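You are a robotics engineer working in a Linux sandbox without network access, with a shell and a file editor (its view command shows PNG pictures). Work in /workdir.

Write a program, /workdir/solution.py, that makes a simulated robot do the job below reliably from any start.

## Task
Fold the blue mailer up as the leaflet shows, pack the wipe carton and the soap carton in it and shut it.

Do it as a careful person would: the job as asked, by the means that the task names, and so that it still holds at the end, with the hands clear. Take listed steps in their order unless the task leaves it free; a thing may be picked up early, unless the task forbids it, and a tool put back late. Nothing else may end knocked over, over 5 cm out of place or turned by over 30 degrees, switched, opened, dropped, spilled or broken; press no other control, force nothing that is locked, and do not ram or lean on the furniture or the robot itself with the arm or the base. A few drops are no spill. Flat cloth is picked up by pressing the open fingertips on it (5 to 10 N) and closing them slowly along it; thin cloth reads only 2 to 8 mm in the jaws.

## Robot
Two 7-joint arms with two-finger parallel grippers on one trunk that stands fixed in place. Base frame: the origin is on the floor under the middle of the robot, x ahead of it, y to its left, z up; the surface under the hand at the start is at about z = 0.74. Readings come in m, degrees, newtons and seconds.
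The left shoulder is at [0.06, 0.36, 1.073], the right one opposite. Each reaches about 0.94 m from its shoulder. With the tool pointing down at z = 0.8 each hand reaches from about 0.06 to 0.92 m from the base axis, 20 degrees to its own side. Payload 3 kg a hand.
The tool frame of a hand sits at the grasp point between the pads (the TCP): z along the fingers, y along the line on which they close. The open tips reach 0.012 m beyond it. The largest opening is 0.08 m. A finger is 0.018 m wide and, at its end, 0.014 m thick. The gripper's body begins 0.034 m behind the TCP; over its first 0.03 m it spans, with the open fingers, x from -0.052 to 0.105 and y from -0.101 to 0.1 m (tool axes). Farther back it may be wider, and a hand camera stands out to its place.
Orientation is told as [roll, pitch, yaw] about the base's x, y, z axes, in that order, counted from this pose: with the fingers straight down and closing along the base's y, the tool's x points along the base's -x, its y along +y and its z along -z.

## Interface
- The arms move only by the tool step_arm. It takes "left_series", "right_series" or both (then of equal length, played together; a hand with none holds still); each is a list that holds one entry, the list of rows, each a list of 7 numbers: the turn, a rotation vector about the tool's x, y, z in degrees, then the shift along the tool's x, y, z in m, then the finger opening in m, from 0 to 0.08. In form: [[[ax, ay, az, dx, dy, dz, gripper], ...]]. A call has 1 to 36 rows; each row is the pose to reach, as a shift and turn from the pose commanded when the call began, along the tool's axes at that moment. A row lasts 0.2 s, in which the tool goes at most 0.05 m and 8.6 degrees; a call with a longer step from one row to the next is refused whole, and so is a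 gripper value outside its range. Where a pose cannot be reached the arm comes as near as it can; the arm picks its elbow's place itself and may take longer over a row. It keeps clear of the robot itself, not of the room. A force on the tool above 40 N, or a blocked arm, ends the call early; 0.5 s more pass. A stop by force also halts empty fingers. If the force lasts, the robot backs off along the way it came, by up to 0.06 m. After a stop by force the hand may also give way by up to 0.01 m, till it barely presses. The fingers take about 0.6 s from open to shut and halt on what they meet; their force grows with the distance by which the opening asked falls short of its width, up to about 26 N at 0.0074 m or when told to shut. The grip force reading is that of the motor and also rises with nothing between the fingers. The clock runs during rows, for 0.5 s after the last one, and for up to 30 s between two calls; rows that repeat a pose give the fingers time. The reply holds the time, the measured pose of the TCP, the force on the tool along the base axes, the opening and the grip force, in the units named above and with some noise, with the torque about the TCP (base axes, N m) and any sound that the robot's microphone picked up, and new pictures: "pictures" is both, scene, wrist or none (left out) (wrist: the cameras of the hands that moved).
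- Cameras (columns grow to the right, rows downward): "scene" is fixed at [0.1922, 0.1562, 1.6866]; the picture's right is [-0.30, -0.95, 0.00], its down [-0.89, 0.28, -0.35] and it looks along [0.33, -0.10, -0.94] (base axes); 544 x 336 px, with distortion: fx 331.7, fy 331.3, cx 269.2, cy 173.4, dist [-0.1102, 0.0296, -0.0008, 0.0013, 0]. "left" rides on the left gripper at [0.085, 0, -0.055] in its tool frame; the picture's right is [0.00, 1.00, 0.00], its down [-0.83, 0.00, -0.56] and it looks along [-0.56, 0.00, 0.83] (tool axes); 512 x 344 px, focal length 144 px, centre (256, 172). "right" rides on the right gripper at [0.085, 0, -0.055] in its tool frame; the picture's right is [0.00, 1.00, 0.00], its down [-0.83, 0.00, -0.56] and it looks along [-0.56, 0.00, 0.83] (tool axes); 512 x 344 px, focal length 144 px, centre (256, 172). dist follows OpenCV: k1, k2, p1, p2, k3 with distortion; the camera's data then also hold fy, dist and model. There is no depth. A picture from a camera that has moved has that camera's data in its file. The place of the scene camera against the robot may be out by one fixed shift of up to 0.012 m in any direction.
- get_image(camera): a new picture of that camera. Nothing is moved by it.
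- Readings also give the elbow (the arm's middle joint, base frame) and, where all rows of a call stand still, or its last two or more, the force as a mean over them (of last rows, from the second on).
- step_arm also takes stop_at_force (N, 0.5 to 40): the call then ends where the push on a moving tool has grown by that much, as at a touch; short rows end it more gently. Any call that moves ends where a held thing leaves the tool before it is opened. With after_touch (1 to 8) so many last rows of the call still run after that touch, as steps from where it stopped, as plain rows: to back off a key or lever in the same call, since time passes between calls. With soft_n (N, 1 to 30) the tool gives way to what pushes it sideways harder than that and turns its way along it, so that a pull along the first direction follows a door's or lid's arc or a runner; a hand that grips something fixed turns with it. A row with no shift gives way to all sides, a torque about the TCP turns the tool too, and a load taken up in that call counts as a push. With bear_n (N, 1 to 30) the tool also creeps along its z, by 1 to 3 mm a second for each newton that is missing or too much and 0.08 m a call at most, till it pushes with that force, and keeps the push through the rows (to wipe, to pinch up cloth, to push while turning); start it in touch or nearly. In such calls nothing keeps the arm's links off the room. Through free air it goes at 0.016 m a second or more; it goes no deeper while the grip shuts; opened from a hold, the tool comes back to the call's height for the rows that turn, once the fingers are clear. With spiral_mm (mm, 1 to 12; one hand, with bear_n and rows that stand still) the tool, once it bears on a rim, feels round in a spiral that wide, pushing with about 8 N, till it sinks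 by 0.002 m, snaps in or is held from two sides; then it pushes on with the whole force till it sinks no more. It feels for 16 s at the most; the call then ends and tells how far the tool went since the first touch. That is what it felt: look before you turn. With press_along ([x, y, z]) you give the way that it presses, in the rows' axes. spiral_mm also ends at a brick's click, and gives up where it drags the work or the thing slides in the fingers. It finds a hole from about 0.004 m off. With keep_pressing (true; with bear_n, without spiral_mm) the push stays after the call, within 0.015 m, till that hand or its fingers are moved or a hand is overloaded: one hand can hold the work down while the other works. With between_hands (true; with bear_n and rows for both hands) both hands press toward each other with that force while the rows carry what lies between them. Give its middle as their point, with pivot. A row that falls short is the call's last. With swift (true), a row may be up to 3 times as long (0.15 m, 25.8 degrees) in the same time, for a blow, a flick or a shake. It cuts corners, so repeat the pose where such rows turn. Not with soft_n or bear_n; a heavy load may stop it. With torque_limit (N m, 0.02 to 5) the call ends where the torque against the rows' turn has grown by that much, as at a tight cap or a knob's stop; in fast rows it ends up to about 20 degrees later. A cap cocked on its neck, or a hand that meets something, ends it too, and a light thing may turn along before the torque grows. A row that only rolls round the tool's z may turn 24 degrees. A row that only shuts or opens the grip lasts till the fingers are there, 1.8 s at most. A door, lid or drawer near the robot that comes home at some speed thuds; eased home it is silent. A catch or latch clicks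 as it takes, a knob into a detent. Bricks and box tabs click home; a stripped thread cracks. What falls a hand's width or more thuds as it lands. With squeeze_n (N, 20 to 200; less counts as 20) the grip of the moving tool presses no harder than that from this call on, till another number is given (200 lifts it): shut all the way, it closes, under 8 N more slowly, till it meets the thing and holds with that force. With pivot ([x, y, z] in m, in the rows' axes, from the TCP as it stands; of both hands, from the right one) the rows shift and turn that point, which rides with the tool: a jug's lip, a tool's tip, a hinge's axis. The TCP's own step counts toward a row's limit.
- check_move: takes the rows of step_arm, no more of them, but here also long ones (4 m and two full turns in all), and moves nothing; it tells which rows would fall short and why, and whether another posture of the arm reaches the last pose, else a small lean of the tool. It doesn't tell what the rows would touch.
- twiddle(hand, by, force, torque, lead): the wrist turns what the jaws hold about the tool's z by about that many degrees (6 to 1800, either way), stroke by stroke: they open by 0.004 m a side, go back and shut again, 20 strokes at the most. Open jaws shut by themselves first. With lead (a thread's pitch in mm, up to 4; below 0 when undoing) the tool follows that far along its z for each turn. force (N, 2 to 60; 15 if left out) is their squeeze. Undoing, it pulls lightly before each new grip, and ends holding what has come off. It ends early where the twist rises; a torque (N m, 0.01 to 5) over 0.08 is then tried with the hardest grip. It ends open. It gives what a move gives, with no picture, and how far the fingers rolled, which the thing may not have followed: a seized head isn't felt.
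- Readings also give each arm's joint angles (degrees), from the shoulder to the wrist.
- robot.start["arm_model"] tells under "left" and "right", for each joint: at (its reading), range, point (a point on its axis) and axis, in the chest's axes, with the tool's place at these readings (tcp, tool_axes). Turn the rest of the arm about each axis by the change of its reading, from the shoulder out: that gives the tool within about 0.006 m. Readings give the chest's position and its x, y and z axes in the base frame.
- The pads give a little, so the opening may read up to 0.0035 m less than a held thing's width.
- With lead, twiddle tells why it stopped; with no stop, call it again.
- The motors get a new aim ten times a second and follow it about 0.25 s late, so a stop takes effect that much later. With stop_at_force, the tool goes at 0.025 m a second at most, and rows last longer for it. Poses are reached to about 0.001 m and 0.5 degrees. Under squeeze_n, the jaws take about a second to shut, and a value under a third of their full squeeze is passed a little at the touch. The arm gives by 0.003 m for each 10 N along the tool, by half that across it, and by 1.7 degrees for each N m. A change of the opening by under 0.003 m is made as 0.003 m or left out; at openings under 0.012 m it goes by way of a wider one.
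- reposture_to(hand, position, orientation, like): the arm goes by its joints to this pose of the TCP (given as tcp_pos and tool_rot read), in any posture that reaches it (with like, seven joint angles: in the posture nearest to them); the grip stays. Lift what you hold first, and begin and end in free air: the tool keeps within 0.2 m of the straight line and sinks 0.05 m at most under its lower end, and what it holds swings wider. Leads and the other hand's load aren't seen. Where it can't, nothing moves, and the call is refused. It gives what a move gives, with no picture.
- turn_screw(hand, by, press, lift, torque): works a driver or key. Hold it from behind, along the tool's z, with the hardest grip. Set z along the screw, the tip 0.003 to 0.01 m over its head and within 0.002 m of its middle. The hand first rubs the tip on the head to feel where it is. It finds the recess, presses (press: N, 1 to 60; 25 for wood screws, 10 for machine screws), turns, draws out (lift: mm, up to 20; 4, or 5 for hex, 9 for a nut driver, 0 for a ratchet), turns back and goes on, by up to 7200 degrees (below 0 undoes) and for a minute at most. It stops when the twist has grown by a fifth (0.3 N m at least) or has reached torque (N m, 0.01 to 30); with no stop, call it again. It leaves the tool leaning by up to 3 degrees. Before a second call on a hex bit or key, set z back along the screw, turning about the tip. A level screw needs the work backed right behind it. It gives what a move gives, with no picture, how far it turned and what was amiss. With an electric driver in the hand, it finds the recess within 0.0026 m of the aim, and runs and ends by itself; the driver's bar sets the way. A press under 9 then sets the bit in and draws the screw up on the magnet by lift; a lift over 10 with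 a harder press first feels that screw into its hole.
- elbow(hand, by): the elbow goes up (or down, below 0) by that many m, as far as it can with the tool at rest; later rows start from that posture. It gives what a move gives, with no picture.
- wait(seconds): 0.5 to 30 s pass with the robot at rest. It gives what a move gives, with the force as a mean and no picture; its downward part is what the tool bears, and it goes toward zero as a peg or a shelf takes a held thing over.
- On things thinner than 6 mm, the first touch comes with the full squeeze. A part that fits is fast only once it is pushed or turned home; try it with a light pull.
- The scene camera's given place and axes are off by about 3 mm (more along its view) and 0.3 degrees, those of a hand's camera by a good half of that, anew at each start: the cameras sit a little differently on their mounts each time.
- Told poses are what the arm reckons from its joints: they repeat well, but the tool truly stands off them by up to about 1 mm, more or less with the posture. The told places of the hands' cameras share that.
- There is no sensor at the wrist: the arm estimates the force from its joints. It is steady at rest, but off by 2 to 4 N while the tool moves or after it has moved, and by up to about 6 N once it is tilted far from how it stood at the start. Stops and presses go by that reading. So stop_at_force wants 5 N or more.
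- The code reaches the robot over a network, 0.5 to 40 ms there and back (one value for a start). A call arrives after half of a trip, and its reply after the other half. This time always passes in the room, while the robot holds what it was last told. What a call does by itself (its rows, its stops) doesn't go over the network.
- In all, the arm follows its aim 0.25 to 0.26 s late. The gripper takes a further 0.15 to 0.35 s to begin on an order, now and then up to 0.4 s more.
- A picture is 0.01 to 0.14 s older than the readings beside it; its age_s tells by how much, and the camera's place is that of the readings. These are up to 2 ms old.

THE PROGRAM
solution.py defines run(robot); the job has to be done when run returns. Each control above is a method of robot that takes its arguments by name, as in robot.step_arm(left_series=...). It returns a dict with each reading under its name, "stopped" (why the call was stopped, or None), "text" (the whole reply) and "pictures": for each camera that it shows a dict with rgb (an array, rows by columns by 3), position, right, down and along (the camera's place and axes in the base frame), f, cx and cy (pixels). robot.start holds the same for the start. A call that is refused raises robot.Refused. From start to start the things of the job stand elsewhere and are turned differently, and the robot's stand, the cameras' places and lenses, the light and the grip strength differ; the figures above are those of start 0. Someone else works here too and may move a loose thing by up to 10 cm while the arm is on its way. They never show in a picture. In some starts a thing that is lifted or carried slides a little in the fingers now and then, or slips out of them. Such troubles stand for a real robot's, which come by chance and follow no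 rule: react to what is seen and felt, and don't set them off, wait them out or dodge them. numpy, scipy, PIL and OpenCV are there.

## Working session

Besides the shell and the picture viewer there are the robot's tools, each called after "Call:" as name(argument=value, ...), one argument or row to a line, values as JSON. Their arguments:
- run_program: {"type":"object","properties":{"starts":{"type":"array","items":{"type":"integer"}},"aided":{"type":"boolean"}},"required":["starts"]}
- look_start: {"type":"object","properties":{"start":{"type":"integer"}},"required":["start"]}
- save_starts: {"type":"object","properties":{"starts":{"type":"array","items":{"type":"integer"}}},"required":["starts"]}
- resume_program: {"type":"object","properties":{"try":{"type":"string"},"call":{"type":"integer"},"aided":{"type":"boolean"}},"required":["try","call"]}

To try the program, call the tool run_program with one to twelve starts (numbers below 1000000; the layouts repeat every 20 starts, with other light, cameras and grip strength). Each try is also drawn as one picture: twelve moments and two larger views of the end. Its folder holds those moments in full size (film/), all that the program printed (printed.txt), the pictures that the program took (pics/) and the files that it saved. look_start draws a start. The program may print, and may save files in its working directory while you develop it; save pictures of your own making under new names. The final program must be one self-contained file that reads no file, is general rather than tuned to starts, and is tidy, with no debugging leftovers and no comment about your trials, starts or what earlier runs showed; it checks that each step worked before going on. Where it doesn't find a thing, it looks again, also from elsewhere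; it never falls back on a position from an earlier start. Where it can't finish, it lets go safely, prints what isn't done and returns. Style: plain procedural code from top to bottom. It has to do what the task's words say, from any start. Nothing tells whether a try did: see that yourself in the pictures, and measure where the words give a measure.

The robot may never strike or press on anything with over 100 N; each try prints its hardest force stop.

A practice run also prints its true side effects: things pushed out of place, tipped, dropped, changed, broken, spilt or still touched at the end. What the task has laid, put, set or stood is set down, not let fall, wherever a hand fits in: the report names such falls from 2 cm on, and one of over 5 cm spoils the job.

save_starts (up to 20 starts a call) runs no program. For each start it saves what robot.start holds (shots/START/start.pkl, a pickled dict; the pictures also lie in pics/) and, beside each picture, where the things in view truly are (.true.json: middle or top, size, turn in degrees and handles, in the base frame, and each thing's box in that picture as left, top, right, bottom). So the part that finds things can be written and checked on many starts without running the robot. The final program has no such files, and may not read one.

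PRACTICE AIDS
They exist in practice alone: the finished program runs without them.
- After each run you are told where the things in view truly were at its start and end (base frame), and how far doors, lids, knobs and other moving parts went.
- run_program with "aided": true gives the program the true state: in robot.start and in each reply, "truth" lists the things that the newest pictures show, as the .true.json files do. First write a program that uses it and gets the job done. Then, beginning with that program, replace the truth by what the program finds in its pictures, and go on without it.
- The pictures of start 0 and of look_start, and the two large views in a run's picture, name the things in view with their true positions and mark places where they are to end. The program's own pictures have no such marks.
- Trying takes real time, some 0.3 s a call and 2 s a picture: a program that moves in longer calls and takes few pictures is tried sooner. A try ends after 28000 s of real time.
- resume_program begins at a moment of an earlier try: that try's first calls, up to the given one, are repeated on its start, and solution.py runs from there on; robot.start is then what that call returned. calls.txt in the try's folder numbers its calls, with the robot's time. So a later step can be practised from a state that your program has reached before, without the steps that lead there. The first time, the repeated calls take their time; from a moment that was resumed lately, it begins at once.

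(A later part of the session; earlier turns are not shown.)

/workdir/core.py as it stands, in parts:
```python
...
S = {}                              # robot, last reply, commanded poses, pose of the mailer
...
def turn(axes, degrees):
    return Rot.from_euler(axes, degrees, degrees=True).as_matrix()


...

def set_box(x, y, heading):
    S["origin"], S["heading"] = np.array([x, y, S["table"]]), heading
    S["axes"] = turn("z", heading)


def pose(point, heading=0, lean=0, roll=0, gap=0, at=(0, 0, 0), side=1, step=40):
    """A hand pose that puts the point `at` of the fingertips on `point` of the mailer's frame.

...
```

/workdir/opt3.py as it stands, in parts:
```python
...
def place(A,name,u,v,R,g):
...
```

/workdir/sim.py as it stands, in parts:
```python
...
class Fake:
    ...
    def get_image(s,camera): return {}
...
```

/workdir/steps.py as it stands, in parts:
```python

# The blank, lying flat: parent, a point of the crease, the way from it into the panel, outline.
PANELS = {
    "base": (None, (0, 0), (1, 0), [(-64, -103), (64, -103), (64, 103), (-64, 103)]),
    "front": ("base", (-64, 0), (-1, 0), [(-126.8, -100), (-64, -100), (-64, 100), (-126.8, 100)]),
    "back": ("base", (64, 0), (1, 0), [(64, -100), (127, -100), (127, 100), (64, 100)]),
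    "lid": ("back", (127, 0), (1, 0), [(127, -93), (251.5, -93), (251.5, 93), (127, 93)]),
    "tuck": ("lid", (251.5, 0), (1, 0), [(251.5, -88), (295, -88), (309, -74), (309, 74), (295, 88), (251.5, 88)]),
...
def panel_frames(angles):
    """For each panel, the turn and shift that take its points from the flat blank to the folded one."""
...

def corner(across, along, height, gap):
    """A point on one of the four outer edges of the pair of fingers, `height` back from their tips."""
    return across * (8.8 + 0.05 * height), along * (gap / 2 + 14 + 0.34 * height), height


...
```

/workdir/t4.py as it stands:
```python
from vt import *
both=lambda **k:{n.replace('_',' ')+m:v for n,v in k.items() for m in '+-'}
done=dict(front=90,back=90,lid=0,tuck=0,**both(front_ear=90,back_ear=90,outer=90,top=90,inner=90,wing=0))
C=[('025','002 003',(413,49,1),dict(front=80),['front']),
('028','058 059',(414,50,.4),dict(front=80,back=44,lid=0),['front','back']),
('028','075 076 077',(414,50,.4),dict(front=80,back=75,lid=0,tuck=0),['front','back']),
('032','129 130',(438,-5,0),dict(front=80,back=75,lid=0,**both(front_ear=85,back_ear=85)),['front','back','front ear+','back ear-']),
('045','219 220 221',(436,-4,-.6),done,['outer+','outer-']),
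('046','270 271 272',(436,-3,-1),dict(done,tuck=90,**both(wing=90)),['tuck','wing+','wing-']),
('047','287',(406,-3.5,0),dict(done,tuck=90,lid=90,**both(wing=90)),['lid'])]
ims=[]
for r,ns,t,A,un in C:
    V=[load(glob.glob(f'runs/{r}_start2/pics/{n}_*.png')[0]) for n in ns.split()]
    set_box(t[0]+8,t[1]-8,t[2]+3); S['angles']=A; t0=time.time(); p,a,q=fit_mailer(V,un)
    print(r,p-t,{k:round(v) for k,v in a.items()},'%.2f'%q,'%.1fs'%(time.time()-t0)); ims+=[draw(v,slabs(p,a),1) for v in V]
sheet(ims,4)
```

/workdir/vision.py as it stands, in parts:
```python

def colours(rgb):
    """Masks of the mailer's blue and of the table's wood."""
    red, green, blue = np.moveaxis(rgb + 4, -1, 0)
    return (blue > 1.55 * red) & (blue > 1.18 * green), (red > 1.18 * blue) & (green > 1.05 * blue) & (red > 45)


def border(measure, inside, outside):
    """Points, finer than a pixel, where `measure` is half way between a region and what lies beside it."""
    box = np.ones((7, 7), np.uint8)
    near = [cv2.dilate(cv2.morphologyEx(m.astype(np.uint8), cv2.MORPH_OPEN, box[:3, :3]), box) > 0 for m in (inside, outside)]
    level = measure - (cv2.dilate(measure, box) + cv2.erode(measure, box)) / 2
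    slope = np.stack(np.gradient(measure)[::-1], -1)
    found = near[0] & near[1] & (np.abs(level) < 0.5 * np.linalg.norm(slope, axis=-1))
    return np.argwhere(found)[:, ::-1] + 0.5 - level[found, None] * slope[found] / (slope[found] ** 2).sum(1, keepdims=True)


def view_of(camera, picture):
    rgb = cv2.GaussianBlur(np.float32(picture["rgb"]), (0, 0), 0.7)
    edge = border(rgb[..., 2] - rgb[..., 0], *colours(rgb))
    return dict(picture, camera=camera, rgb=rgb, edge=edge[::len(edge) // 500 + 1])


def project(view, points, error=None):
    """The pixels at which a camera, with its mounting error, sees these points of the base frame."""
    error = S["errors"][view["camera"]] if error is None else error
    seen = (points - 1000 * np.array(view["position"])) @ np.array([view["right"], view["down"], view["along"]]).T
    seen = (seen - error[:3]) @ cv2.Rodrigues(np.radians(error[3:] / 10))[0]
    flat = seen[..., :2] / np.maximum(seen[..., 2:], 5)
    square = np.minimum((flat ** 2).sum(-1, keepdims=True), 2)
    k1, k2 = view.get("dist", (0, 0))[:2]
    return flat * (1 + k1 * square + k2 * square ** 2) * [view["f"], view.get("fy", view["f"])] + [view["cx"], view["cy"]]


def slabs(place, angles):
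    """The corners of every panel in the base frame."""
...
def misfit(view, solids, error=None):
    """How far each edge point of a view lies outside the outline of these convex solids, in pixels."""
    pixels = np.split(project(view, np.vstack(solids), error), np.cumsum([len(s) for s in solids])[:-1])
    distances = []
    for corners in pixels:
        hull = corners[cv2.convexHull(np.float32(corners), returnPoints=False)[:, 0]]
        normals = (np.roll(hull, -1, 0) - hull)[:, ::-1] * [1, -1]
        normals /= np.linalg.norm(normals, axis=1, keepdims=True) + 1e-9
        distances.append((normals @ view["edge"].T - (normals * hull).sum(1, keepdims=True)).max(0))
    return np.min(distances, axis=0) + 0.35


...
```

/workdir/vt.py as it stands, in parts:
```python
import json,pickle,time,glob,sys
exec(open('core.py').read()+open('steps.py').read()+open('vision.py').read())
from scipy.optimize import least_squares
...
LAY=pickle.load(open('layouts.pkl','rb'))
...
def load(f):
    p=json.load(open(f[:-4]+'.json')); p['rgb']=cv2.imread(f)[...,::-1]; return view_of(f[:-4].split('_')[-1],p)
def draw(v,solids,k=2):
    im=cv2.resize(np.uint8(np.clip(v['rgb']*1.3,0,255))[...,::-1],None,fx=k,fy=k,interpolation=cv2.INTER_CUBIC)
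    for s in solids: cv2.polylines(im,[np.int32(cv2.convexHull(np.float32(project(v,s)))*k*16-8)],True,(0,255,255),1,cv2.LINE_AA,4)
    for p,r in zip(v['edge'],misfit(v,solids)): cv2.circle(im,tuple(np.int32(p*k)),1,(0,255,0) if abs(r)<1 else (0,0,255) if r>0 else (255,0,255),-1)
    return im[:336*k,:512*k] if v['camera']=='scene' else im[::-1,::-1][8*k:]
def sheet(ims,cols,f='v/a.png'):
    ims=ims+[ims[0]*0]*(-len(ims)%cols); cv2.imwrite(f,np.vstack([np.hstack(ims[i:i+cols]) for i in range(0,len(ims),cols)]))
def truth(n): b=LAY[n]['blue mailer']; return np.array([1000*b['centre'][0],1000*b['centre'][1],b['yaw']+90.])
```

View /workdir/v/a.png

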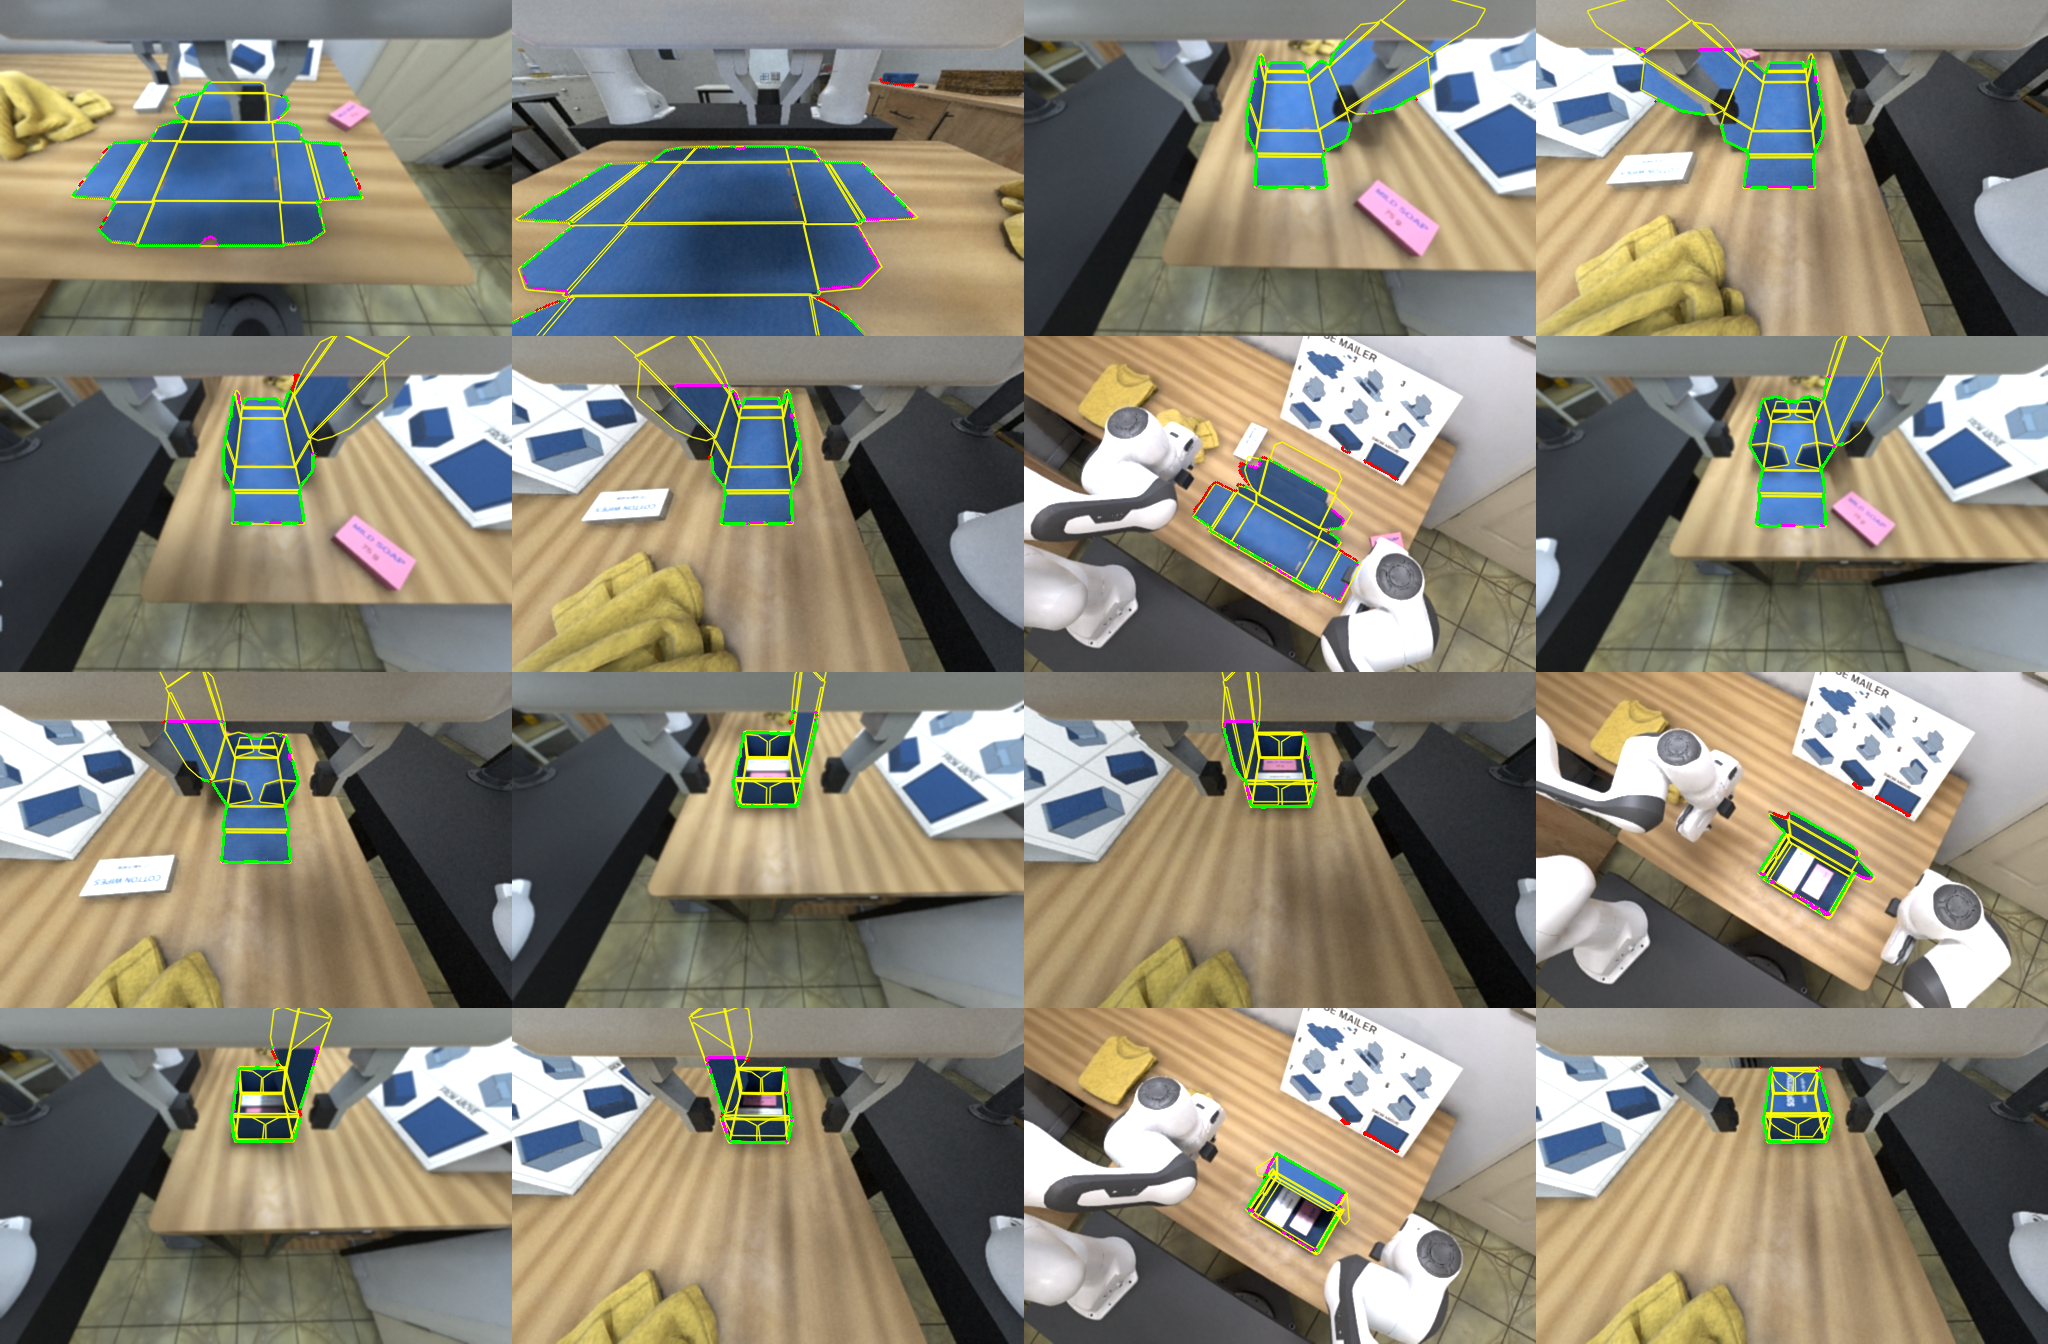

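```bash
cd /workdir && python3 - <<'E'
s=open('vision.py').read()
a=s.index('def border'); b=s.index('def project')
s=s[:a]+'''def view_of(camera, picture):
    """A picture with its edge points: they lie MARGIN pixels out from where the mailer's blue meets the table's wood."""
    rgb = cv2.GaussianBlur(np.float32(picture["rgb"]), (0, 0), 0.7) + 4
    if camera != "scene":
        rgb = rgb[:int(picture["cy"] + 0.83 * picture["f"])]   # the rest shows the gripper's body
    red, green, blue = np.moveaxis(rgb, -1, 0)
    box = np.ones((7, 7), np.uint8)
    card, wood = [cv2.dilate(cv2.morphologyEx(np.uint8(mask), cv2.MORPH_OPEN, box[:3, :3]), box) > 0 for mask in (
        (blue > 1.55 * red) & (blue > 1.18 * green), (red > 1.18 * blue) & (green > 1.05 * blue) & (red > 45))]
    level = blue - red - (cv2.dilate(blue - red, box) + cv2.erode(blue - red, box)) / 2
    slope = np.stack(np.gradient(blue - red)[::-1], -1)
    steep = np.linalg.norm(slope, axis=-1)
    found = card & wood & (np.abs(level) < 0.5 * steep)
    edge = np.argwhere(found)[:, ::-1] + 0.5 - (level[found, None] / steep[found, None] + MARGIN + 0.35) * slope[found] / steep[found, None]
    return dict(picture, camera=camera, rgb=rgb, card=card, edge=edge[::len(edge) // 400 + 1])


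'''+s[b:]
s=s[:s.index('def colours')]+'MARGIN = 2.0\n\n\n'+s[s.index('def view_of'):]
s=s.replace("axis=0) + 0.35","axis=0) - MARGIN")
open('vision.py','w').write(s)
E
python3 t4.py | cut -c1-130
cat > t5.py <<'E'
from vt import *
np.set_printoptions(precision=2)
R={}; ims=[]
for n in range(20):
    st=pickle.load(open(f'shots/{n}/start.pkl','rb')); t=truth(n); set_box(*t); top=[]
    for c,p in st['pictures'].items():
        v=view_of(c,p); H,W=v['rgb'].shape[:2]
        def col(P):
            q=project(v,P).astype(int); ok=(q>=0).all(1)&(q<[W,H]).all(1)
            return v['rgb'][q[ok,1],q[ok,0]]
        ring=np.array([(u,s*w,0) for s in(1,-1) for u,w in [(100,185),(140,160),(-100,185),(0,255),(280,115),(85,215),(-85,215),(265,135)]])@S['axes'].T+S['origin']
        wood=np.median(col(ring),axis=0); R.setdefault('wood',[]).append([wood[0]/wood[1],wood[2]/wood[1],wood[1]])
        names=[x['name'] for x in json.load(open(f'shots/{n}/pics/000_{c}.true.json'))]
        for k in('wipe','soap'):
            T=LAY[n][k+' carton']
            if k+' carton' not in names or c=='scene': continue
            P=np.array([(a,b,9) for a in range(-30,31,10) for b in(-18,-14,14,18)])@turn('z',T['yaw']).T+1000*np.array(T['centre']); C=col(P)
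            if len(C)>20: m=np.median(C,axis=0); R.setdefault(k,[]).append([m[0]/m[1],m[2]/m[1],m[1],*(m/wood)])
        if c=='scene':
            G=np.stack(np.meshgrid(np.arange(450,-250,-2.5),np.arange(450,-450,-2.5),[0],indexing='ij'),-1)[:,:,0]@S['axes'].T+S['origin']
            im=np.uint8(np.clip(cv2.remap(v['rgb'],np.float32(project(v,G)),None,1)[...,::-1]*1.2,0,255)).copy(); im[20::40]//=2; im[:,20::40]//=2; ims.append(im)
for k,v in R.items(): print(k,len(v)); print(np.nanpercentile(v,[0,10,50,90,100],axis=0))
sheet(ims,5)
E
python3 t5.py
```

```text
025 [ 0.1  1.3 -0.5] {'front': 0} 0.82 0.2s
028 [-0.4  0.7 -0.2] {'front': 81, 'back': 45, 'lid': 0} 0.94 0.2s
028 [-0.7  0.8 -0.4] {'front': 81, 'back': 78, 'lid': -1, 'tuck': 2} 0.80 0.3s
032 [-0.7 -1.  -0.3] {'front': 77, 'back': 73, 'front ear+': 83, 'back ear-': 91, 'lid': 11, 'front ear-': 90, 'back ear+': 88} 0.
045 [-0.4  1.3 -0.3] {'outer+': 91, 'outer-': 92, 'front': 92, 'back': 90, 'lid': 1, 'tuck': -2, 'front ear+': 90, 'front ear-': 9
046 [0.2 2.  0.2] {'tuck': 56, 'wing+': 90, 'wing-': 39, 'front': 92, 'back': 94, 'lid': -8, 'front ear+': 92, 'front ear-': 90, '
047 [ 0.2  0.8 -0.1] {'lid': 90, 'front': 93, 'back': 92, 'tuck': 90, 'front ear+': 90, 'front ear-': 90, 'back ear+': 90, 'back eTraceback (most recent call last):
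  File "/workdir/t4.py", line 16, in <module>
    sheet(ims,4)
    ~~~~~^^^^^^^
  File "/workdir/vt.py", line 15, in sheet
    ims=ims+[ims[0]*0]*(-len(ims)%cols); cv2.imwrite(f,np.vstack([np.hstack(ims[i:i+cols]) for i in range(0,len(ims),cols)]))
                                                                  ~~~~~~~~~^^^^^^^^^^^^^^^
    return _nx.concatenate(arrs, 1, dtype=dtype, casting=casting)
           ~~~~~~~~~~~~~~~^^^^^^^^^^^^^^^^^^^^^^^^^^^^^^^^^^^^^^^
ValueError: all the input array dimensions except for the concatenation axis must match exactly, but along dimension 0, the array at index 0 has size 283 and the array at index 2 has size 336
Traceback (most recent call last):
  File "/workdir/t5.py", line 13, in <module>
    names=[x['name'] for x in json.load(open(f'shots/{n}/pics/000_{c}.true.json'))]
           ~^^^^^^^^
TypeError: string indices must be integers, not 'str'
```

View /workdir/v/a.png

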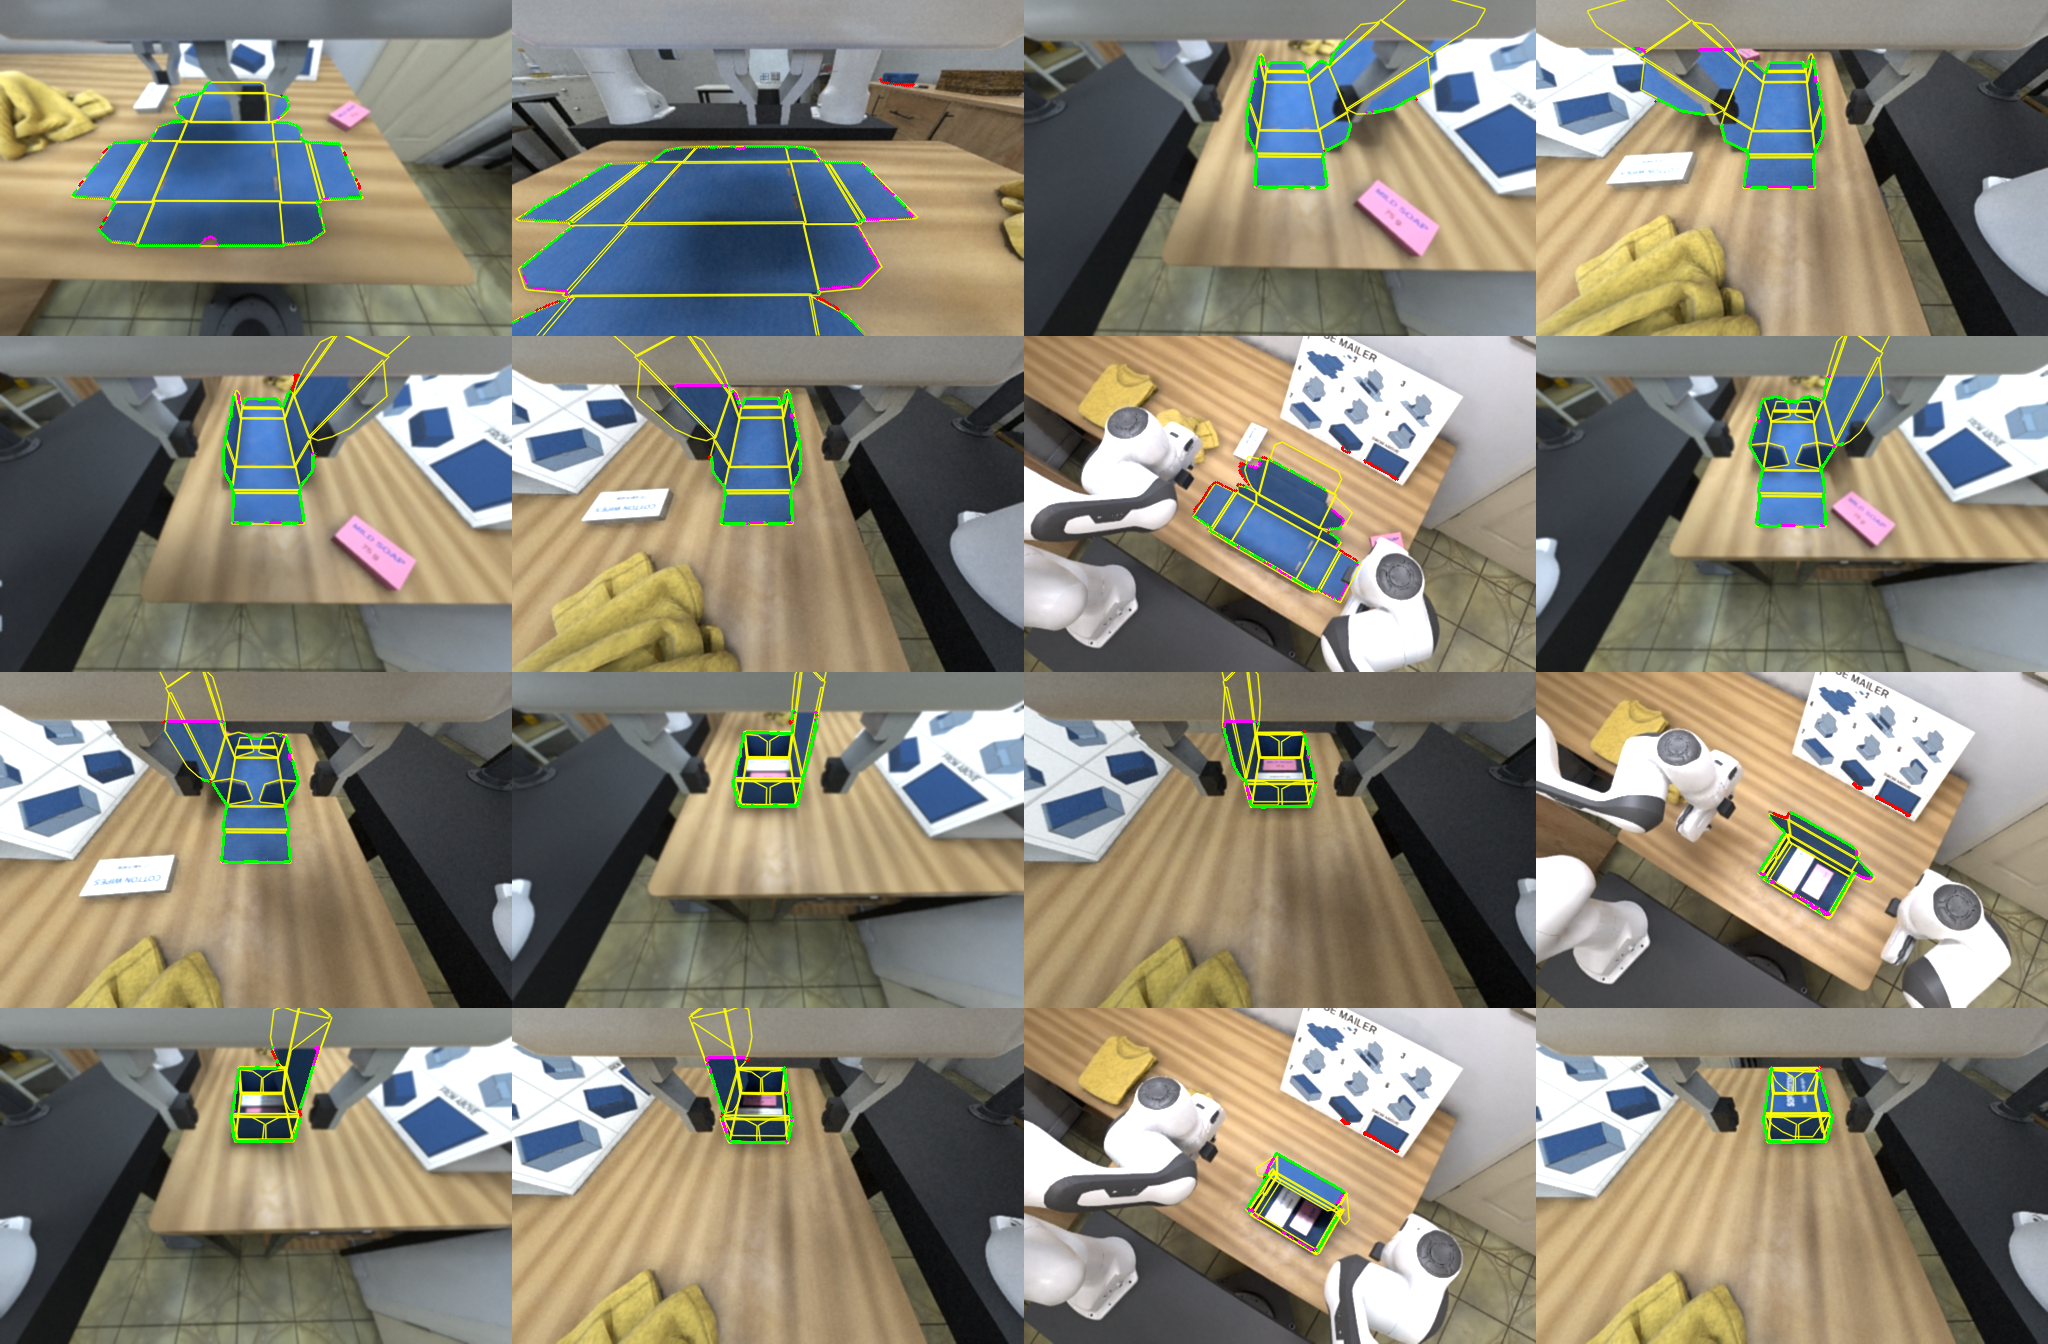

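```bash
cd /workdir && sed -i "s/names=\[x\['name'\] for x in json.load(open(f'shots\/{n}\/pics\/000_{c}.true.json'))\]/names=open(f'shots\/{n}\/pics\/000_{c}.true.json').read()/" t5.py && python3 - <<'E'
s=open('vt.py').read()
s=s.replace("return im[:336*k,:512*k] if v['camera']=='scene' else im[::-1,::-1][8*k:]","return im[30*k:310*k,:512*k] if v['camera']=='scene' else im[::-1,::-1][:280*k]")
open('vt.py','w').write(s)
E
python3 t5.py
```

```text
wood 60
[[  1.07   0.68  84.17]
 [  1.13   0.71  99.41]
 [  1.16   0.75 111.53]
 [  1.22   0.78 130.17]
 [  1.27   0.85 141.7 ]]
wipe 39
[[  0.9    0.97 152.59   1.1    1.34   1.87]
 [  0.92   0.98 160.33   1.23   1.51   2.02]
 [  0.96   1.02 203.03   1.52   1.85   2.57]
 [  1.     1.06 235.23   1.67   2.02   2.85]
 [  1.04   1.09 253.62   1.72   2.16   2.97]]
soap 38
[[  1.27   1.11  72.28   0.94   0.72   1.25]
 [  1.44   1.19  91.79   1.13   0.86   1.43]
 [  1.51   1.23 113.73   1.32   1.03   1.72]
 [  1.57   1.28 130.74   1.41   1.12   1.85]
 [  1.68   1.29 172.2    1.45   1.22   1.93]]
```

View /workdir/v/a.png

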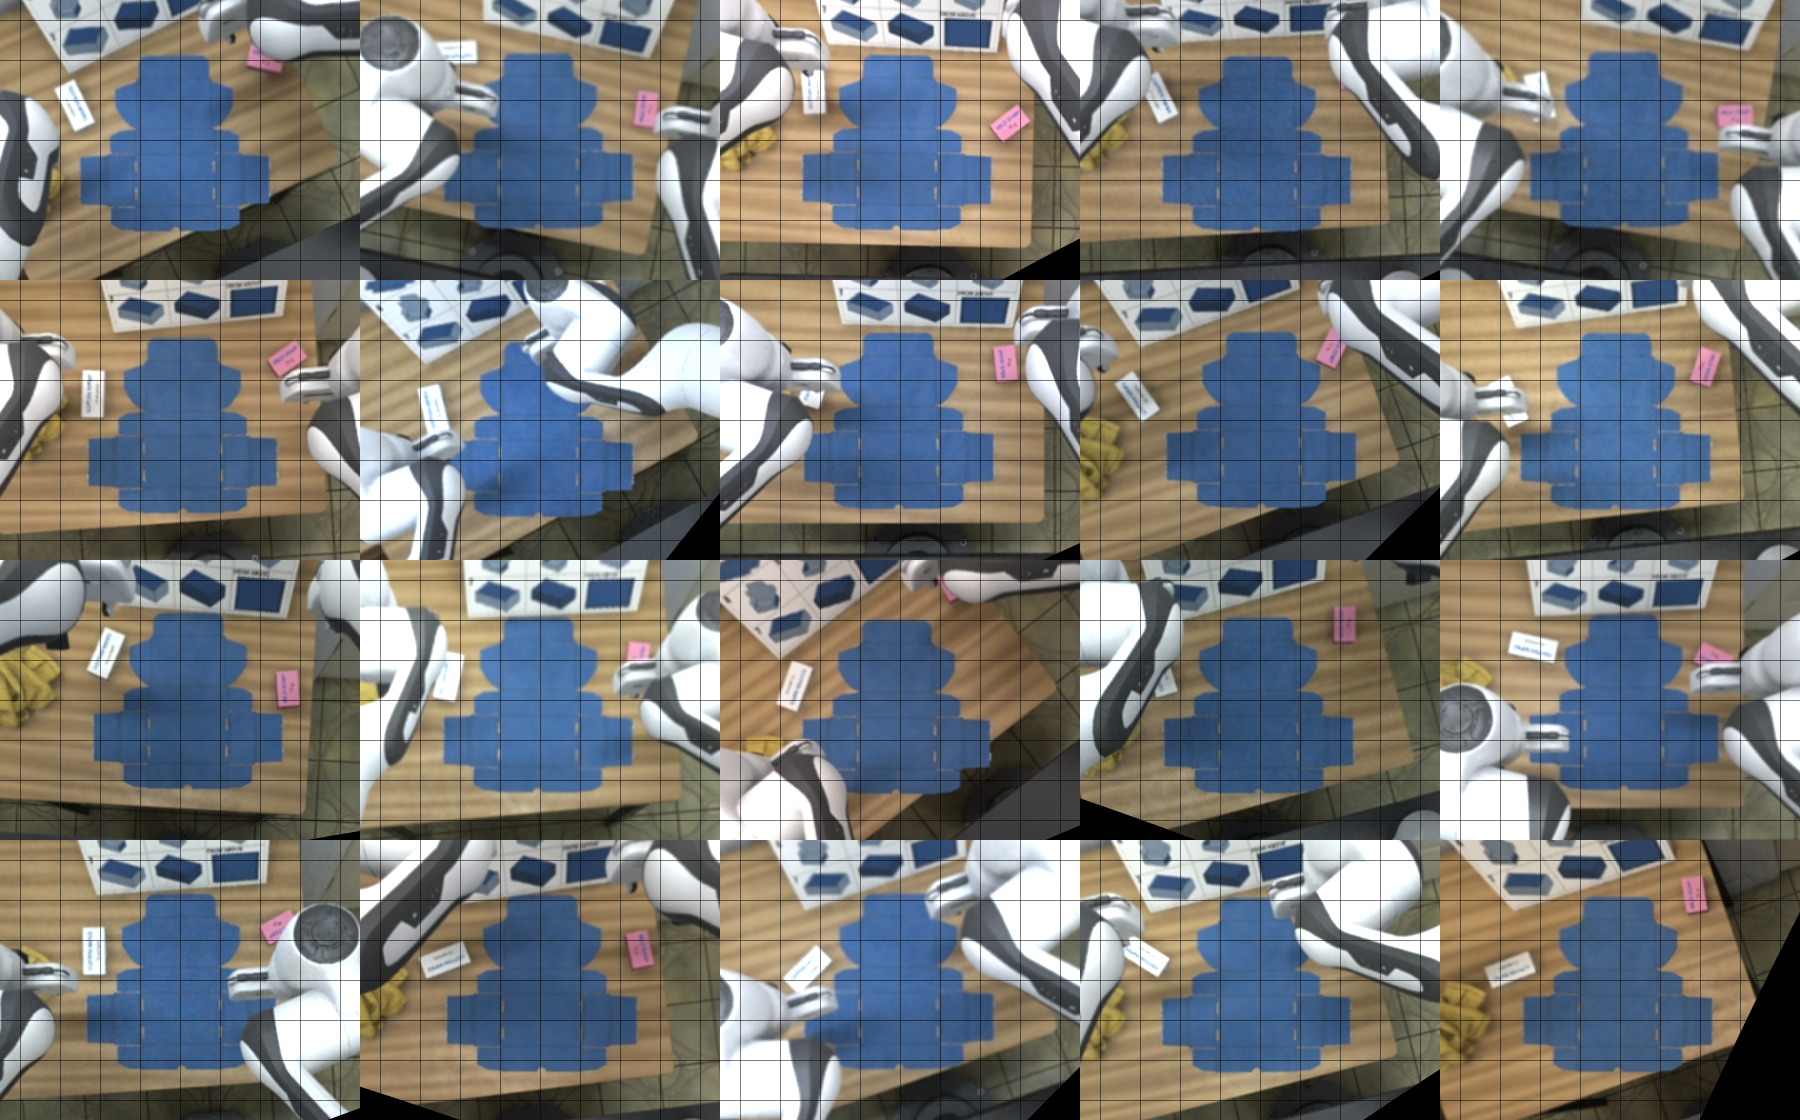

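```bash
cd /workdir && mkdir -p old && cp core.py steps.py dev.py vision.py sim.py old/ && python3 - <<'E'
s=open('steps.py').read()
a=s.index('# The blank, lying flat'); b=s.index('def corner')
open('card.py','w').write('''

# ---------------------------------------------------------------- the mailer

'''+s[a:b]+'''def set_box(x, y, heading):
    S["origin"], S["heading"], S["axes"] = np.array([x, y, S["table"]]), heading, turn("z", heading)


def in_box_frame(x, y):
    return (([x, y, 0] - S["origin"]) @ S["axes"])[:2]
''')
E
cat > head.py <<'E'
"""Fold the blue mailer, pack the wipe carton and the soap carton in it, and shut it.

Lengths are in mm and angles in degrees. The mailer's frame stands on the table under the middle of its base,
with u toward the lid and v to the left. Steps are written for the left hand; side -1 mirrors them.
Folded card springs back, so each crease is folded well past square and held there for a while.
"""
import re
from itertools import product

import cv2
import numpy as np
from scipy.ndimage import map_coordinates
from scipy.optimize import least_squares
from scipy.spatial.transform import Rotation as Rot

HANDS = ("left", "right")
CAMERAS = (*HANDS, "scene")
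CARTONS = {"wipe carton": (115, 54, 18), "soap carton": (85, 52, 18)}
DOWN = np.diag([-1.0, 1.0, -1.0])   # the tool's axes with the fingers straight down
TIP = 12.0                          # the fingertips reach this far beyond the TCP
MARGIN = 2.0                        # edge points are taken this many pixels outside the card
S = {}                              # the robot, its last reply, the commanded poses and what is known of the things


class Trouble(Exception):
    """A step cannot go on as planned."""


def turn(axes, degrees):
    return Rot.from_euler(axes, degrees, degrees=True).as_matrix()
E
cat > vision.py <<'E'


# ---------------------------------------------------------------- seeing

def grown(mask, size):
    """A mask without its specks, made wider."""
    clean = cv2.morphologyEx(np.uint8(mask), cv2.MORPH_OPEN, np.ones((3, 3), np.uint8))
    return cv2.dilate(clean, np.ones((size, size), np.uint8)) > 0


def view_of(camera, picture):
    """A picture with masks of the things' colours, and points along the edges where blue card meets the table's wood."""
    rgb = cv2.GaussianBlur(np.float32(picture["rgb"]), (0, 0), 0.7) + 4
    if camera in HANDS:
        rgb = rgb[:int(picture["cy"] + 0.83 * picture["f"])]   # the other rows show the gripper's body
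    red, green, blue = np.moveaxis(rgb, -1, 0)
    card = (blue > 1.55 * red) & (blue > 1.18 * green)
    wood = (red > 1.18 * blue) & (green > 1.05 * blue) & (red > 45)

    box = np.ones((7, 7), np.uint8)
    level = blue - red - (cv2.dilate(blue - red, box) + cv2.erode(blue - red, box)) / 2
    slope = np.stack(np.gradient(blue - red)[::-1], -1)
    steep = np.linalg.norm(slope, axis=-1)
    found = grown(card, 7) & grown(wood, 7) & (np.abs(level) < 0.5 * steep)
    outward = (level[found] / steep[found] + MARGIN + 0.35) / steep[found]
    edge = np.argwhere(found)[:, ::-1] + 0.5 - outward[:, None] * slope[found]

    beside = wood & grown(card, 41)   # the wood beside the card tells the light and the colour cast
    red, green, blue = np.moveaxis(rgb / (np.median(rgb[beside], axis=0) if beside.any() else [130, 112, 84]), -1, 0)
    warm, cool = red / green, blue / green
    masks = {"table": card | (warm > 0.92) & (warm < 1.15) & (cool > 0.78) & (cool < 1.2),
             "wipe carton": (warm > 0.7) & (warm < 0.96) & (cool > 1.15) & (cool < 1.7) & (blue > 1.6),
             "soap carton": (warm > 1.05) & (cool > 1.3) & (blue > 0.6)}
    return dict(picture, camera=camera, edge=edge[::len(edge) // 400 + 1], masks=masks,
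                inland=cv2.distanceTransform(np.uint8(wood), cv2.DIST_L2, 5))


def photo(camera):
    return view_of(camera, S["robot"].get_image(camera=camera)["pictures"][camera])


def project(view, points):
    """The pixels at which a camera, with its mounting error, sees these points of the base frame."""
    error = S["errors"][view["camera"]]
    seen = (points - 1000 * np.array(view["position"])) @ np.array([view["right"], view["down"], view["along"]]).T
    seen = (seen - error[:3]) @ cv2.Rodrigues(np.radians(error[3:] / 10))[0]
    flat = seen[..., :2] / np.maximum(seen[..., 2:], 5)
    square = np.minimum((flat ** 2).sum(-1, keepdims=True), 2)
    k1, k2 = view.get("dist", (0, 0))[:2]
    return flat * (1 + k1 * square + k2 * square ** 2) * [view["f"], view.get("fy", view["f"])] + [view["cx"], view["cy"]]


def sample(view, image, points):
    """The values that one of a view's images has at these points of the base frame."""
    return map_coordinates(np.float32(image), np.moveaxis(project(view, points)[..., ::-1] - 0.5, -1, 0), float, order=1)


def slabs(place, angles):
    """The corners of every panel in the base frame."""
    axes = turn("z", place[2])
    return [(np.array([(*p, z) for p in PANELS[name][3] for z in (-1.5, 1.5)]) @ fold.T + shift) @ axes.T + [*place[:2], S["table"]]
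            for name, (fold, shift) in panel_frames(angles).items()]


def misfit(views, solids):
    """How far each edge point lies outside the outline of these convex solids, in pixels."""
    misses = []
    for view in views:
        distances = []
        for corners in np.split(project(view, np.vstack(solids)), np.cumsum([len(s) for s in solids])[:-1]):
            hull = corners[cv2.convexHull(np.float32(corners), returnPoints=False)[:, 0]]
            normals = (np.roll(hull, -1, 0) - hull)[:, ::-1] * [1, -1]
            normals /= np.linalg.norm(normals, axis=1, keepdims=True) + 1e-9
            distances.append((normals @ view["edge"].T - (normals * hull).sum(1, keepdims=True)).max(0))
        misses.append(np.min(distances, axis=0) - MARGIN)
    return np.concatenate(misses)


def settle(residuals, guess):
    """The values near a guess that leave the least residuals, stray edge points aside."""
    for scale in (5, 0.8):
        fit = least_squares(lambda x: residuals(guess + 10 * x), np.zeros(len(guess)), loss="cauchy", f_scale=scale, max_nfev=15, ftol=1e-3)
        guess = guess + 10 * fit.x
    return guess


def best_of(residuals, guesses, scale):
    return min(guesses, key=lambda guess: np.log1p((residuals(guess) / scale) ** 2).sum())


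def search_mailer(views, turns):
    """Find the mailer anywhere near where it is thought to be."""
    views = [dict(view, edge=view["edge"][::4]) for view in views]

    def residuals(place):
        return misfit(views, slabs(place, S["angles"]))

    shifts = range(-120, 121, 40)
    places = [settle(residuals, best_of(residuals, np.r_[S["origin"][:2], S["heading"]] + list(product(shifts, shifts, [angle])), 10))
              for angle in turns]
    x, y, heading = best_of(residuals, places, 2)
    set_box(x, y, (heading + 180) % 360 - 180)


def fit_mailer(views, unsure=()):
    """The mailer's place and the angles of its creases that fit these views, and the share of edges that they explain."""
    names = list(dict.fromkeys([*unsure, *S["angles"]]))
    expected = np.array([S["angles"].get(name, 0) for name in names], float)
    spread = np.array([120 if name in unsure else 20 for name in names])

    def residuals(values):
        solids = slabs(values[:3], dict(zip(names, values[3:])))
        on_wood = [np.maximum(sample(view, view["inland"], np.vstack(solids)) - 2.5, 0) for view in views]
        return np.concatenate([misfit(views, solids), *on_wood * 3, np.repeat((values[3:] - expected) / spread, 16)])

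    values = settle(residuals, np.r_[S["origin"][:2], S["heading"], expected])
    for k in range(3, 3 + len(unsure)):
        values = best_of(residuals, [np.r_[values[:k], angle, values[k + 1:]] for angle in (values[k], *range(0, 100, 8))], 2)
    values = settle(residuals, values)
    angles = dict(zip(names, values[3:]))
    misses = misfit(views, slabs(values[:3], angles))
    return values[:3], angles, np.sum(np.abs(misses) < 1.5) / max(len(misses), 200)


def calibrate(views):
    """Work out how the cameras sit on their mounts from views of the flat blank, and place the blank exactly."""
    spread = np.repeat([4, 4, 4, 4, 25, 8], 3)

    def residuals(values):
        S["errors"] = dict(zip(CAMERAS, values[3:].reshape(3, 6)))
        return np.r_[misfit(views, slabs(values[:3], {})), np.repeat(values[3:] / spread, 9)]

    values = settle(residuals, np.r_[S["origin"][:2], S["heading"], np.zeros(18)])
    S["errors"] = dict(zip(CAMERAS, values[3:].reshape(3, 6)))
    set_box(*values[:3])


def spot_carton(name, views):
    """The middle and the heading of a carton that lies on the table, or None if no view shows it whole."""
    *size, height = CARTONS[name]
    ticks = np.arange(-480, 480, 1.5)
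    grid = np.stack(np.meshgrid(ticks, ticks, [height]), -1)[:, :, 0] + S["origin"]
    best, least = None, np.inf
    for view in views:
        top = grown(sample(view, view["masks"][name], grid) > 0.5, 1)
        for outline in cv2.findContours(np.uint8(top), cv2.RETR_EXTERNAL, cv2.CHAIN_APPROX_SIMPLE)[0]:
            outline = np.float32(grid[outline[:, 0, 1], outline[:, 0, 0], :2])
            middle, sides, heading = cv2.minAreaRect(outline)
            if sides[0] < sides[1]:
                sides, heading = sides[::-1], heading + 90
            excess = np.subtract(sides, size)
            if excess.min() < -9 or excess.max() > 25 or cv2.contourArea(cv2.convexHull(outline)) < 0.85 * np.prod(sides):
                continue
            axes, middle = turn("z", heading), np.array([*middle, S["table"]])
            to_camera = (1000 * np.array(view["position"]) - middle) @ axes
            ring = [(a * (sides[0] / 2 + 22), b * (sides[1] / 2 + 22), height) for a, b in product((-1, 0, 1), repeat=2) if a or b]
            doubt = np.abs(excess).sum() + np.linalg.norm(to_camera) / 30
            if doubt < least and sample(view, view["masks"]["table"], middle + np.array(ring) @ axes.T).mean() > 0.35:
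                flank = np.clip(excess + 1, 0, height * np.abs(to_camera[:2]) / to_camera[2]) * np.sign(to_camera[:2])
                best, least = np.r_[middle[:2] - axes[:2, :2] @ flank / 2, heading], doubt
    return best


def is_packed(name, views):
    """Whether a carton's colour shows on the floor of the mailer."""
    floor = np.array(list(product(range(-40, 41, 4), range(-72, 73, 4), [21]))) @ S["axes"].T + S["origin"]
    return sum(sample(view, view["masks"][name], floor).mean() > 0.07 for view in views) >= 2


def room_from_cartons(points):
    """The least distance along the table from these points to a carton."""
    return min([np.linalg.norm(np.maximum(np.abs((points - [x, y, 0]) @ turn("z", heading)) - np.divide(CARTONS[name], 2), 0)[:, :2], axis=1).min()
                for name, (x, y, heading) in S["cartons"].items()], default=999)
E
python3 - <<'E'
s=open('vt.py').read()
s=s.replace("exec(open('core.py').read()+open('steps.py').read()+open('vision.py').read())","exec(open('head.py').read()+open('card.py').read()+open('vision.py').read())")
s=s.replace("misfit(v,solids)","misfit([v],solids)").replace("im[::-1,::-1][:280*k]","im[::-1,::-1][45*k:325*k]")
open('vt.py','w').write(s)
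s=open('t4.py').read()
s=s.replace("ims=[]\n","ims=[]\nset_box(413,49,1); calibrate([load(f) for f in glob.glob('runs/025_start2/pics/*.png')]); print(S['origin'],S['heading'],S['errors'])\n")
open('t4.py','w').write(s)
E
python3 t4.py | cut -c1-200
cat > t5.py <<'E'
from vt import *
for n in range(20):
    st=pickle.load(open(f'shots/{n}/start.pkl','rb')); t=truth(n); S['errors']={c:np.zeros(6) for c in CAMERAS}; t0=time.time()
    V=[view_of(c,p) for c,p in st['pictures'].items()]; set_box(450,50,0); search_mailer(V,range(-180,180,30)); calibrate(V); p,a,q=fit_mailer(V)
    o=[]
    for k in CARTONS:
        T=LAY[n][k]
        for W in ([V]):
            c=spot_carton(k,W)
            if c is not None: c=c-[*(1000*np.array(T['centre'][:2])),T['yaw']]; c[2]=(c[2]+90)%180-90
            o.append(c)
    print(n,p-t,'%.2f'%q,*o,'%.0fs'%(time.time()-t0))
E
python3 t5.py
```

```text
[413.6  49.1 740. ] 0.5513715372527794 {'left': array([ 0.3,  0. , -2.9,  0.7, -0.7, -0.8]), 'right': array([-2. , -0.4,  1.5,  0.2,  1.5, -0.4]), 'scene': array([ 3.4,  4.8,  1.5,  0.1,  0.5, -2.7])}
025 [ 0.6  0.1 -0.4] {'front': 0} 0.95 0.2s
028 [ 0.2  0.6 -0. ] {'front': 81, 'back': 45, 'lid': 0} 0.93 0.2s
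028 [-0.4  0.4 -0.1] {'front': 81, 'back': 78, 'lid': 1, 'tuck': 1} 0.92 0.3s
032 [-0.1 -0.4 -0.1] {'front': 77, 'back': 73, 'front ear+': 91, 'back ear-': 86, 'lid': 9, 'front ear-': 86, 'back ear+': 92} 0.88 0.5s
045 [0.1 0.4 0. ] {'outer+': 90, 'outer-': 90, 'front': 92, 'back': 90, 'lid': 0, 'tuck': 0, 'front ear+': 90, 'front ear-': 90, 'back ear+': 90, 'back ear-': 90, 'top+': 92, 'top-': 90, 'inner+': 90,
046 [0.6 1.1 0.3] {'tuck': 100, 'wing+': 97, 'wing-': 142, 'front': 92, 'back': 92, 'lid': -4, 'front ear+': 90, 'front ear-': 90, 'back ear+': 90, 'back ear-': 90, 'outer+': 90, 'outer-': 88, 'top+':
047 [ 0.4  0.6 -0.1] {'lid': 90, 'front': 92, 'back': 92, 'tuck': 90, 'front ear+': 90, 'front ear-': 90, 'back ear+': 90, 'back ear-': 90, 'outer+': 89, 'outer-': 92, 'top+': 90, 'top-': 90, 'inner+'
0 [-0.8 -2.   0.2] 0.96 [ 1.5 -3.2 -0.1] [ 0.3 -2.5 -0.4] 3s
1 [-2.2  1.  -0.2] 0.90 [ 2.2  2.5 -0.4] [-0.9  0.8  0.8] 3s
2 [ 1.   1.4 -0.6] 0.92 [ 4.3  2.7 -0.6] [0.7 1.1 0.5] 3s
3 [0.7 0.9 0.3] 0.93 [ 1.5  2.2 -0. ] [3.2 0.7 0.3] 3s
4 [-0.2 -0.6  0.1] 0.91 [ 3.9 -0.7  0. ] [ 2.6 -1.1 -0.7] 3s
5 [-0.6  0.6  0.1] 0.93 [ 1.7  0.3 -0.3] [ 2.6  0.2 -0.5] 3s
6 [ 0.   1.3 -0.3] 0.97 [3.2 3.6 0.1] [2.6 0.1 1. ] 3s
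7 [-1.6  0.4  0.1] 0.91 [1.7 1.7 0.6] [-0.   0.8  0.3] 3s
8 [0.5 0.7 0. ] 0.89 [2.9 0.5 0.7] [2.7 1.5 2.3] 3s
9 [-1.  -0.6 -0.3] 0.93 [2.4 1.  0.1] [ 0.9  0.7 -0.1] 3s
10 [ 1.2  0.3 -0.1] 0.89 [ 5.1  1.1 -0.1] [2.2 0.1 0.1] 3s
11 [ 0.6  0.8 -0.6] 0.92 [ 4.6 -0.9  0.3] [1.7 0.8 0.5] 3s
12 [-1.  -0.2 -0.2] 0.93 [ 1.6  3.2 -0.1] [ 1.1 -1.7  1.1] 3s
13 [-0.2 -1.1  0.3] 0.90 [ 0.3 -1.4 -0.8] [ 0.4 -1.8 -0.4] 3s
14 [0.1 1.  0. ] 0.92 [ 3.3  2.1 -0.3] [ 2.9  0.6 -0.6] 3s
15 [0.5 0.7 0.4] 0.92 [ 2.4 -0.5 -0.3] [ 3.9 -1.  -1.4] 3s
16 [1.5 0.  0. ] 0.91 [2.3 1.5 0. ] [ 5.2 -1.3  0.4] 3s
17 [-0.5  1.6  0.6] 0.94 [ 3.6 -0.1  0.1] [ 0.8  0.1 -2. ] 3s
18 [0.1 1.7 0.4] 0.94 [ 3.9  1.3 -0.5] [ 1.8  0.8 -0.7] 3s
19 [-0.8 -1.2 -0.3] 0.92 [ 0.  -0.7 -0.6] [-0.4  1.9  7.7] 3s
```

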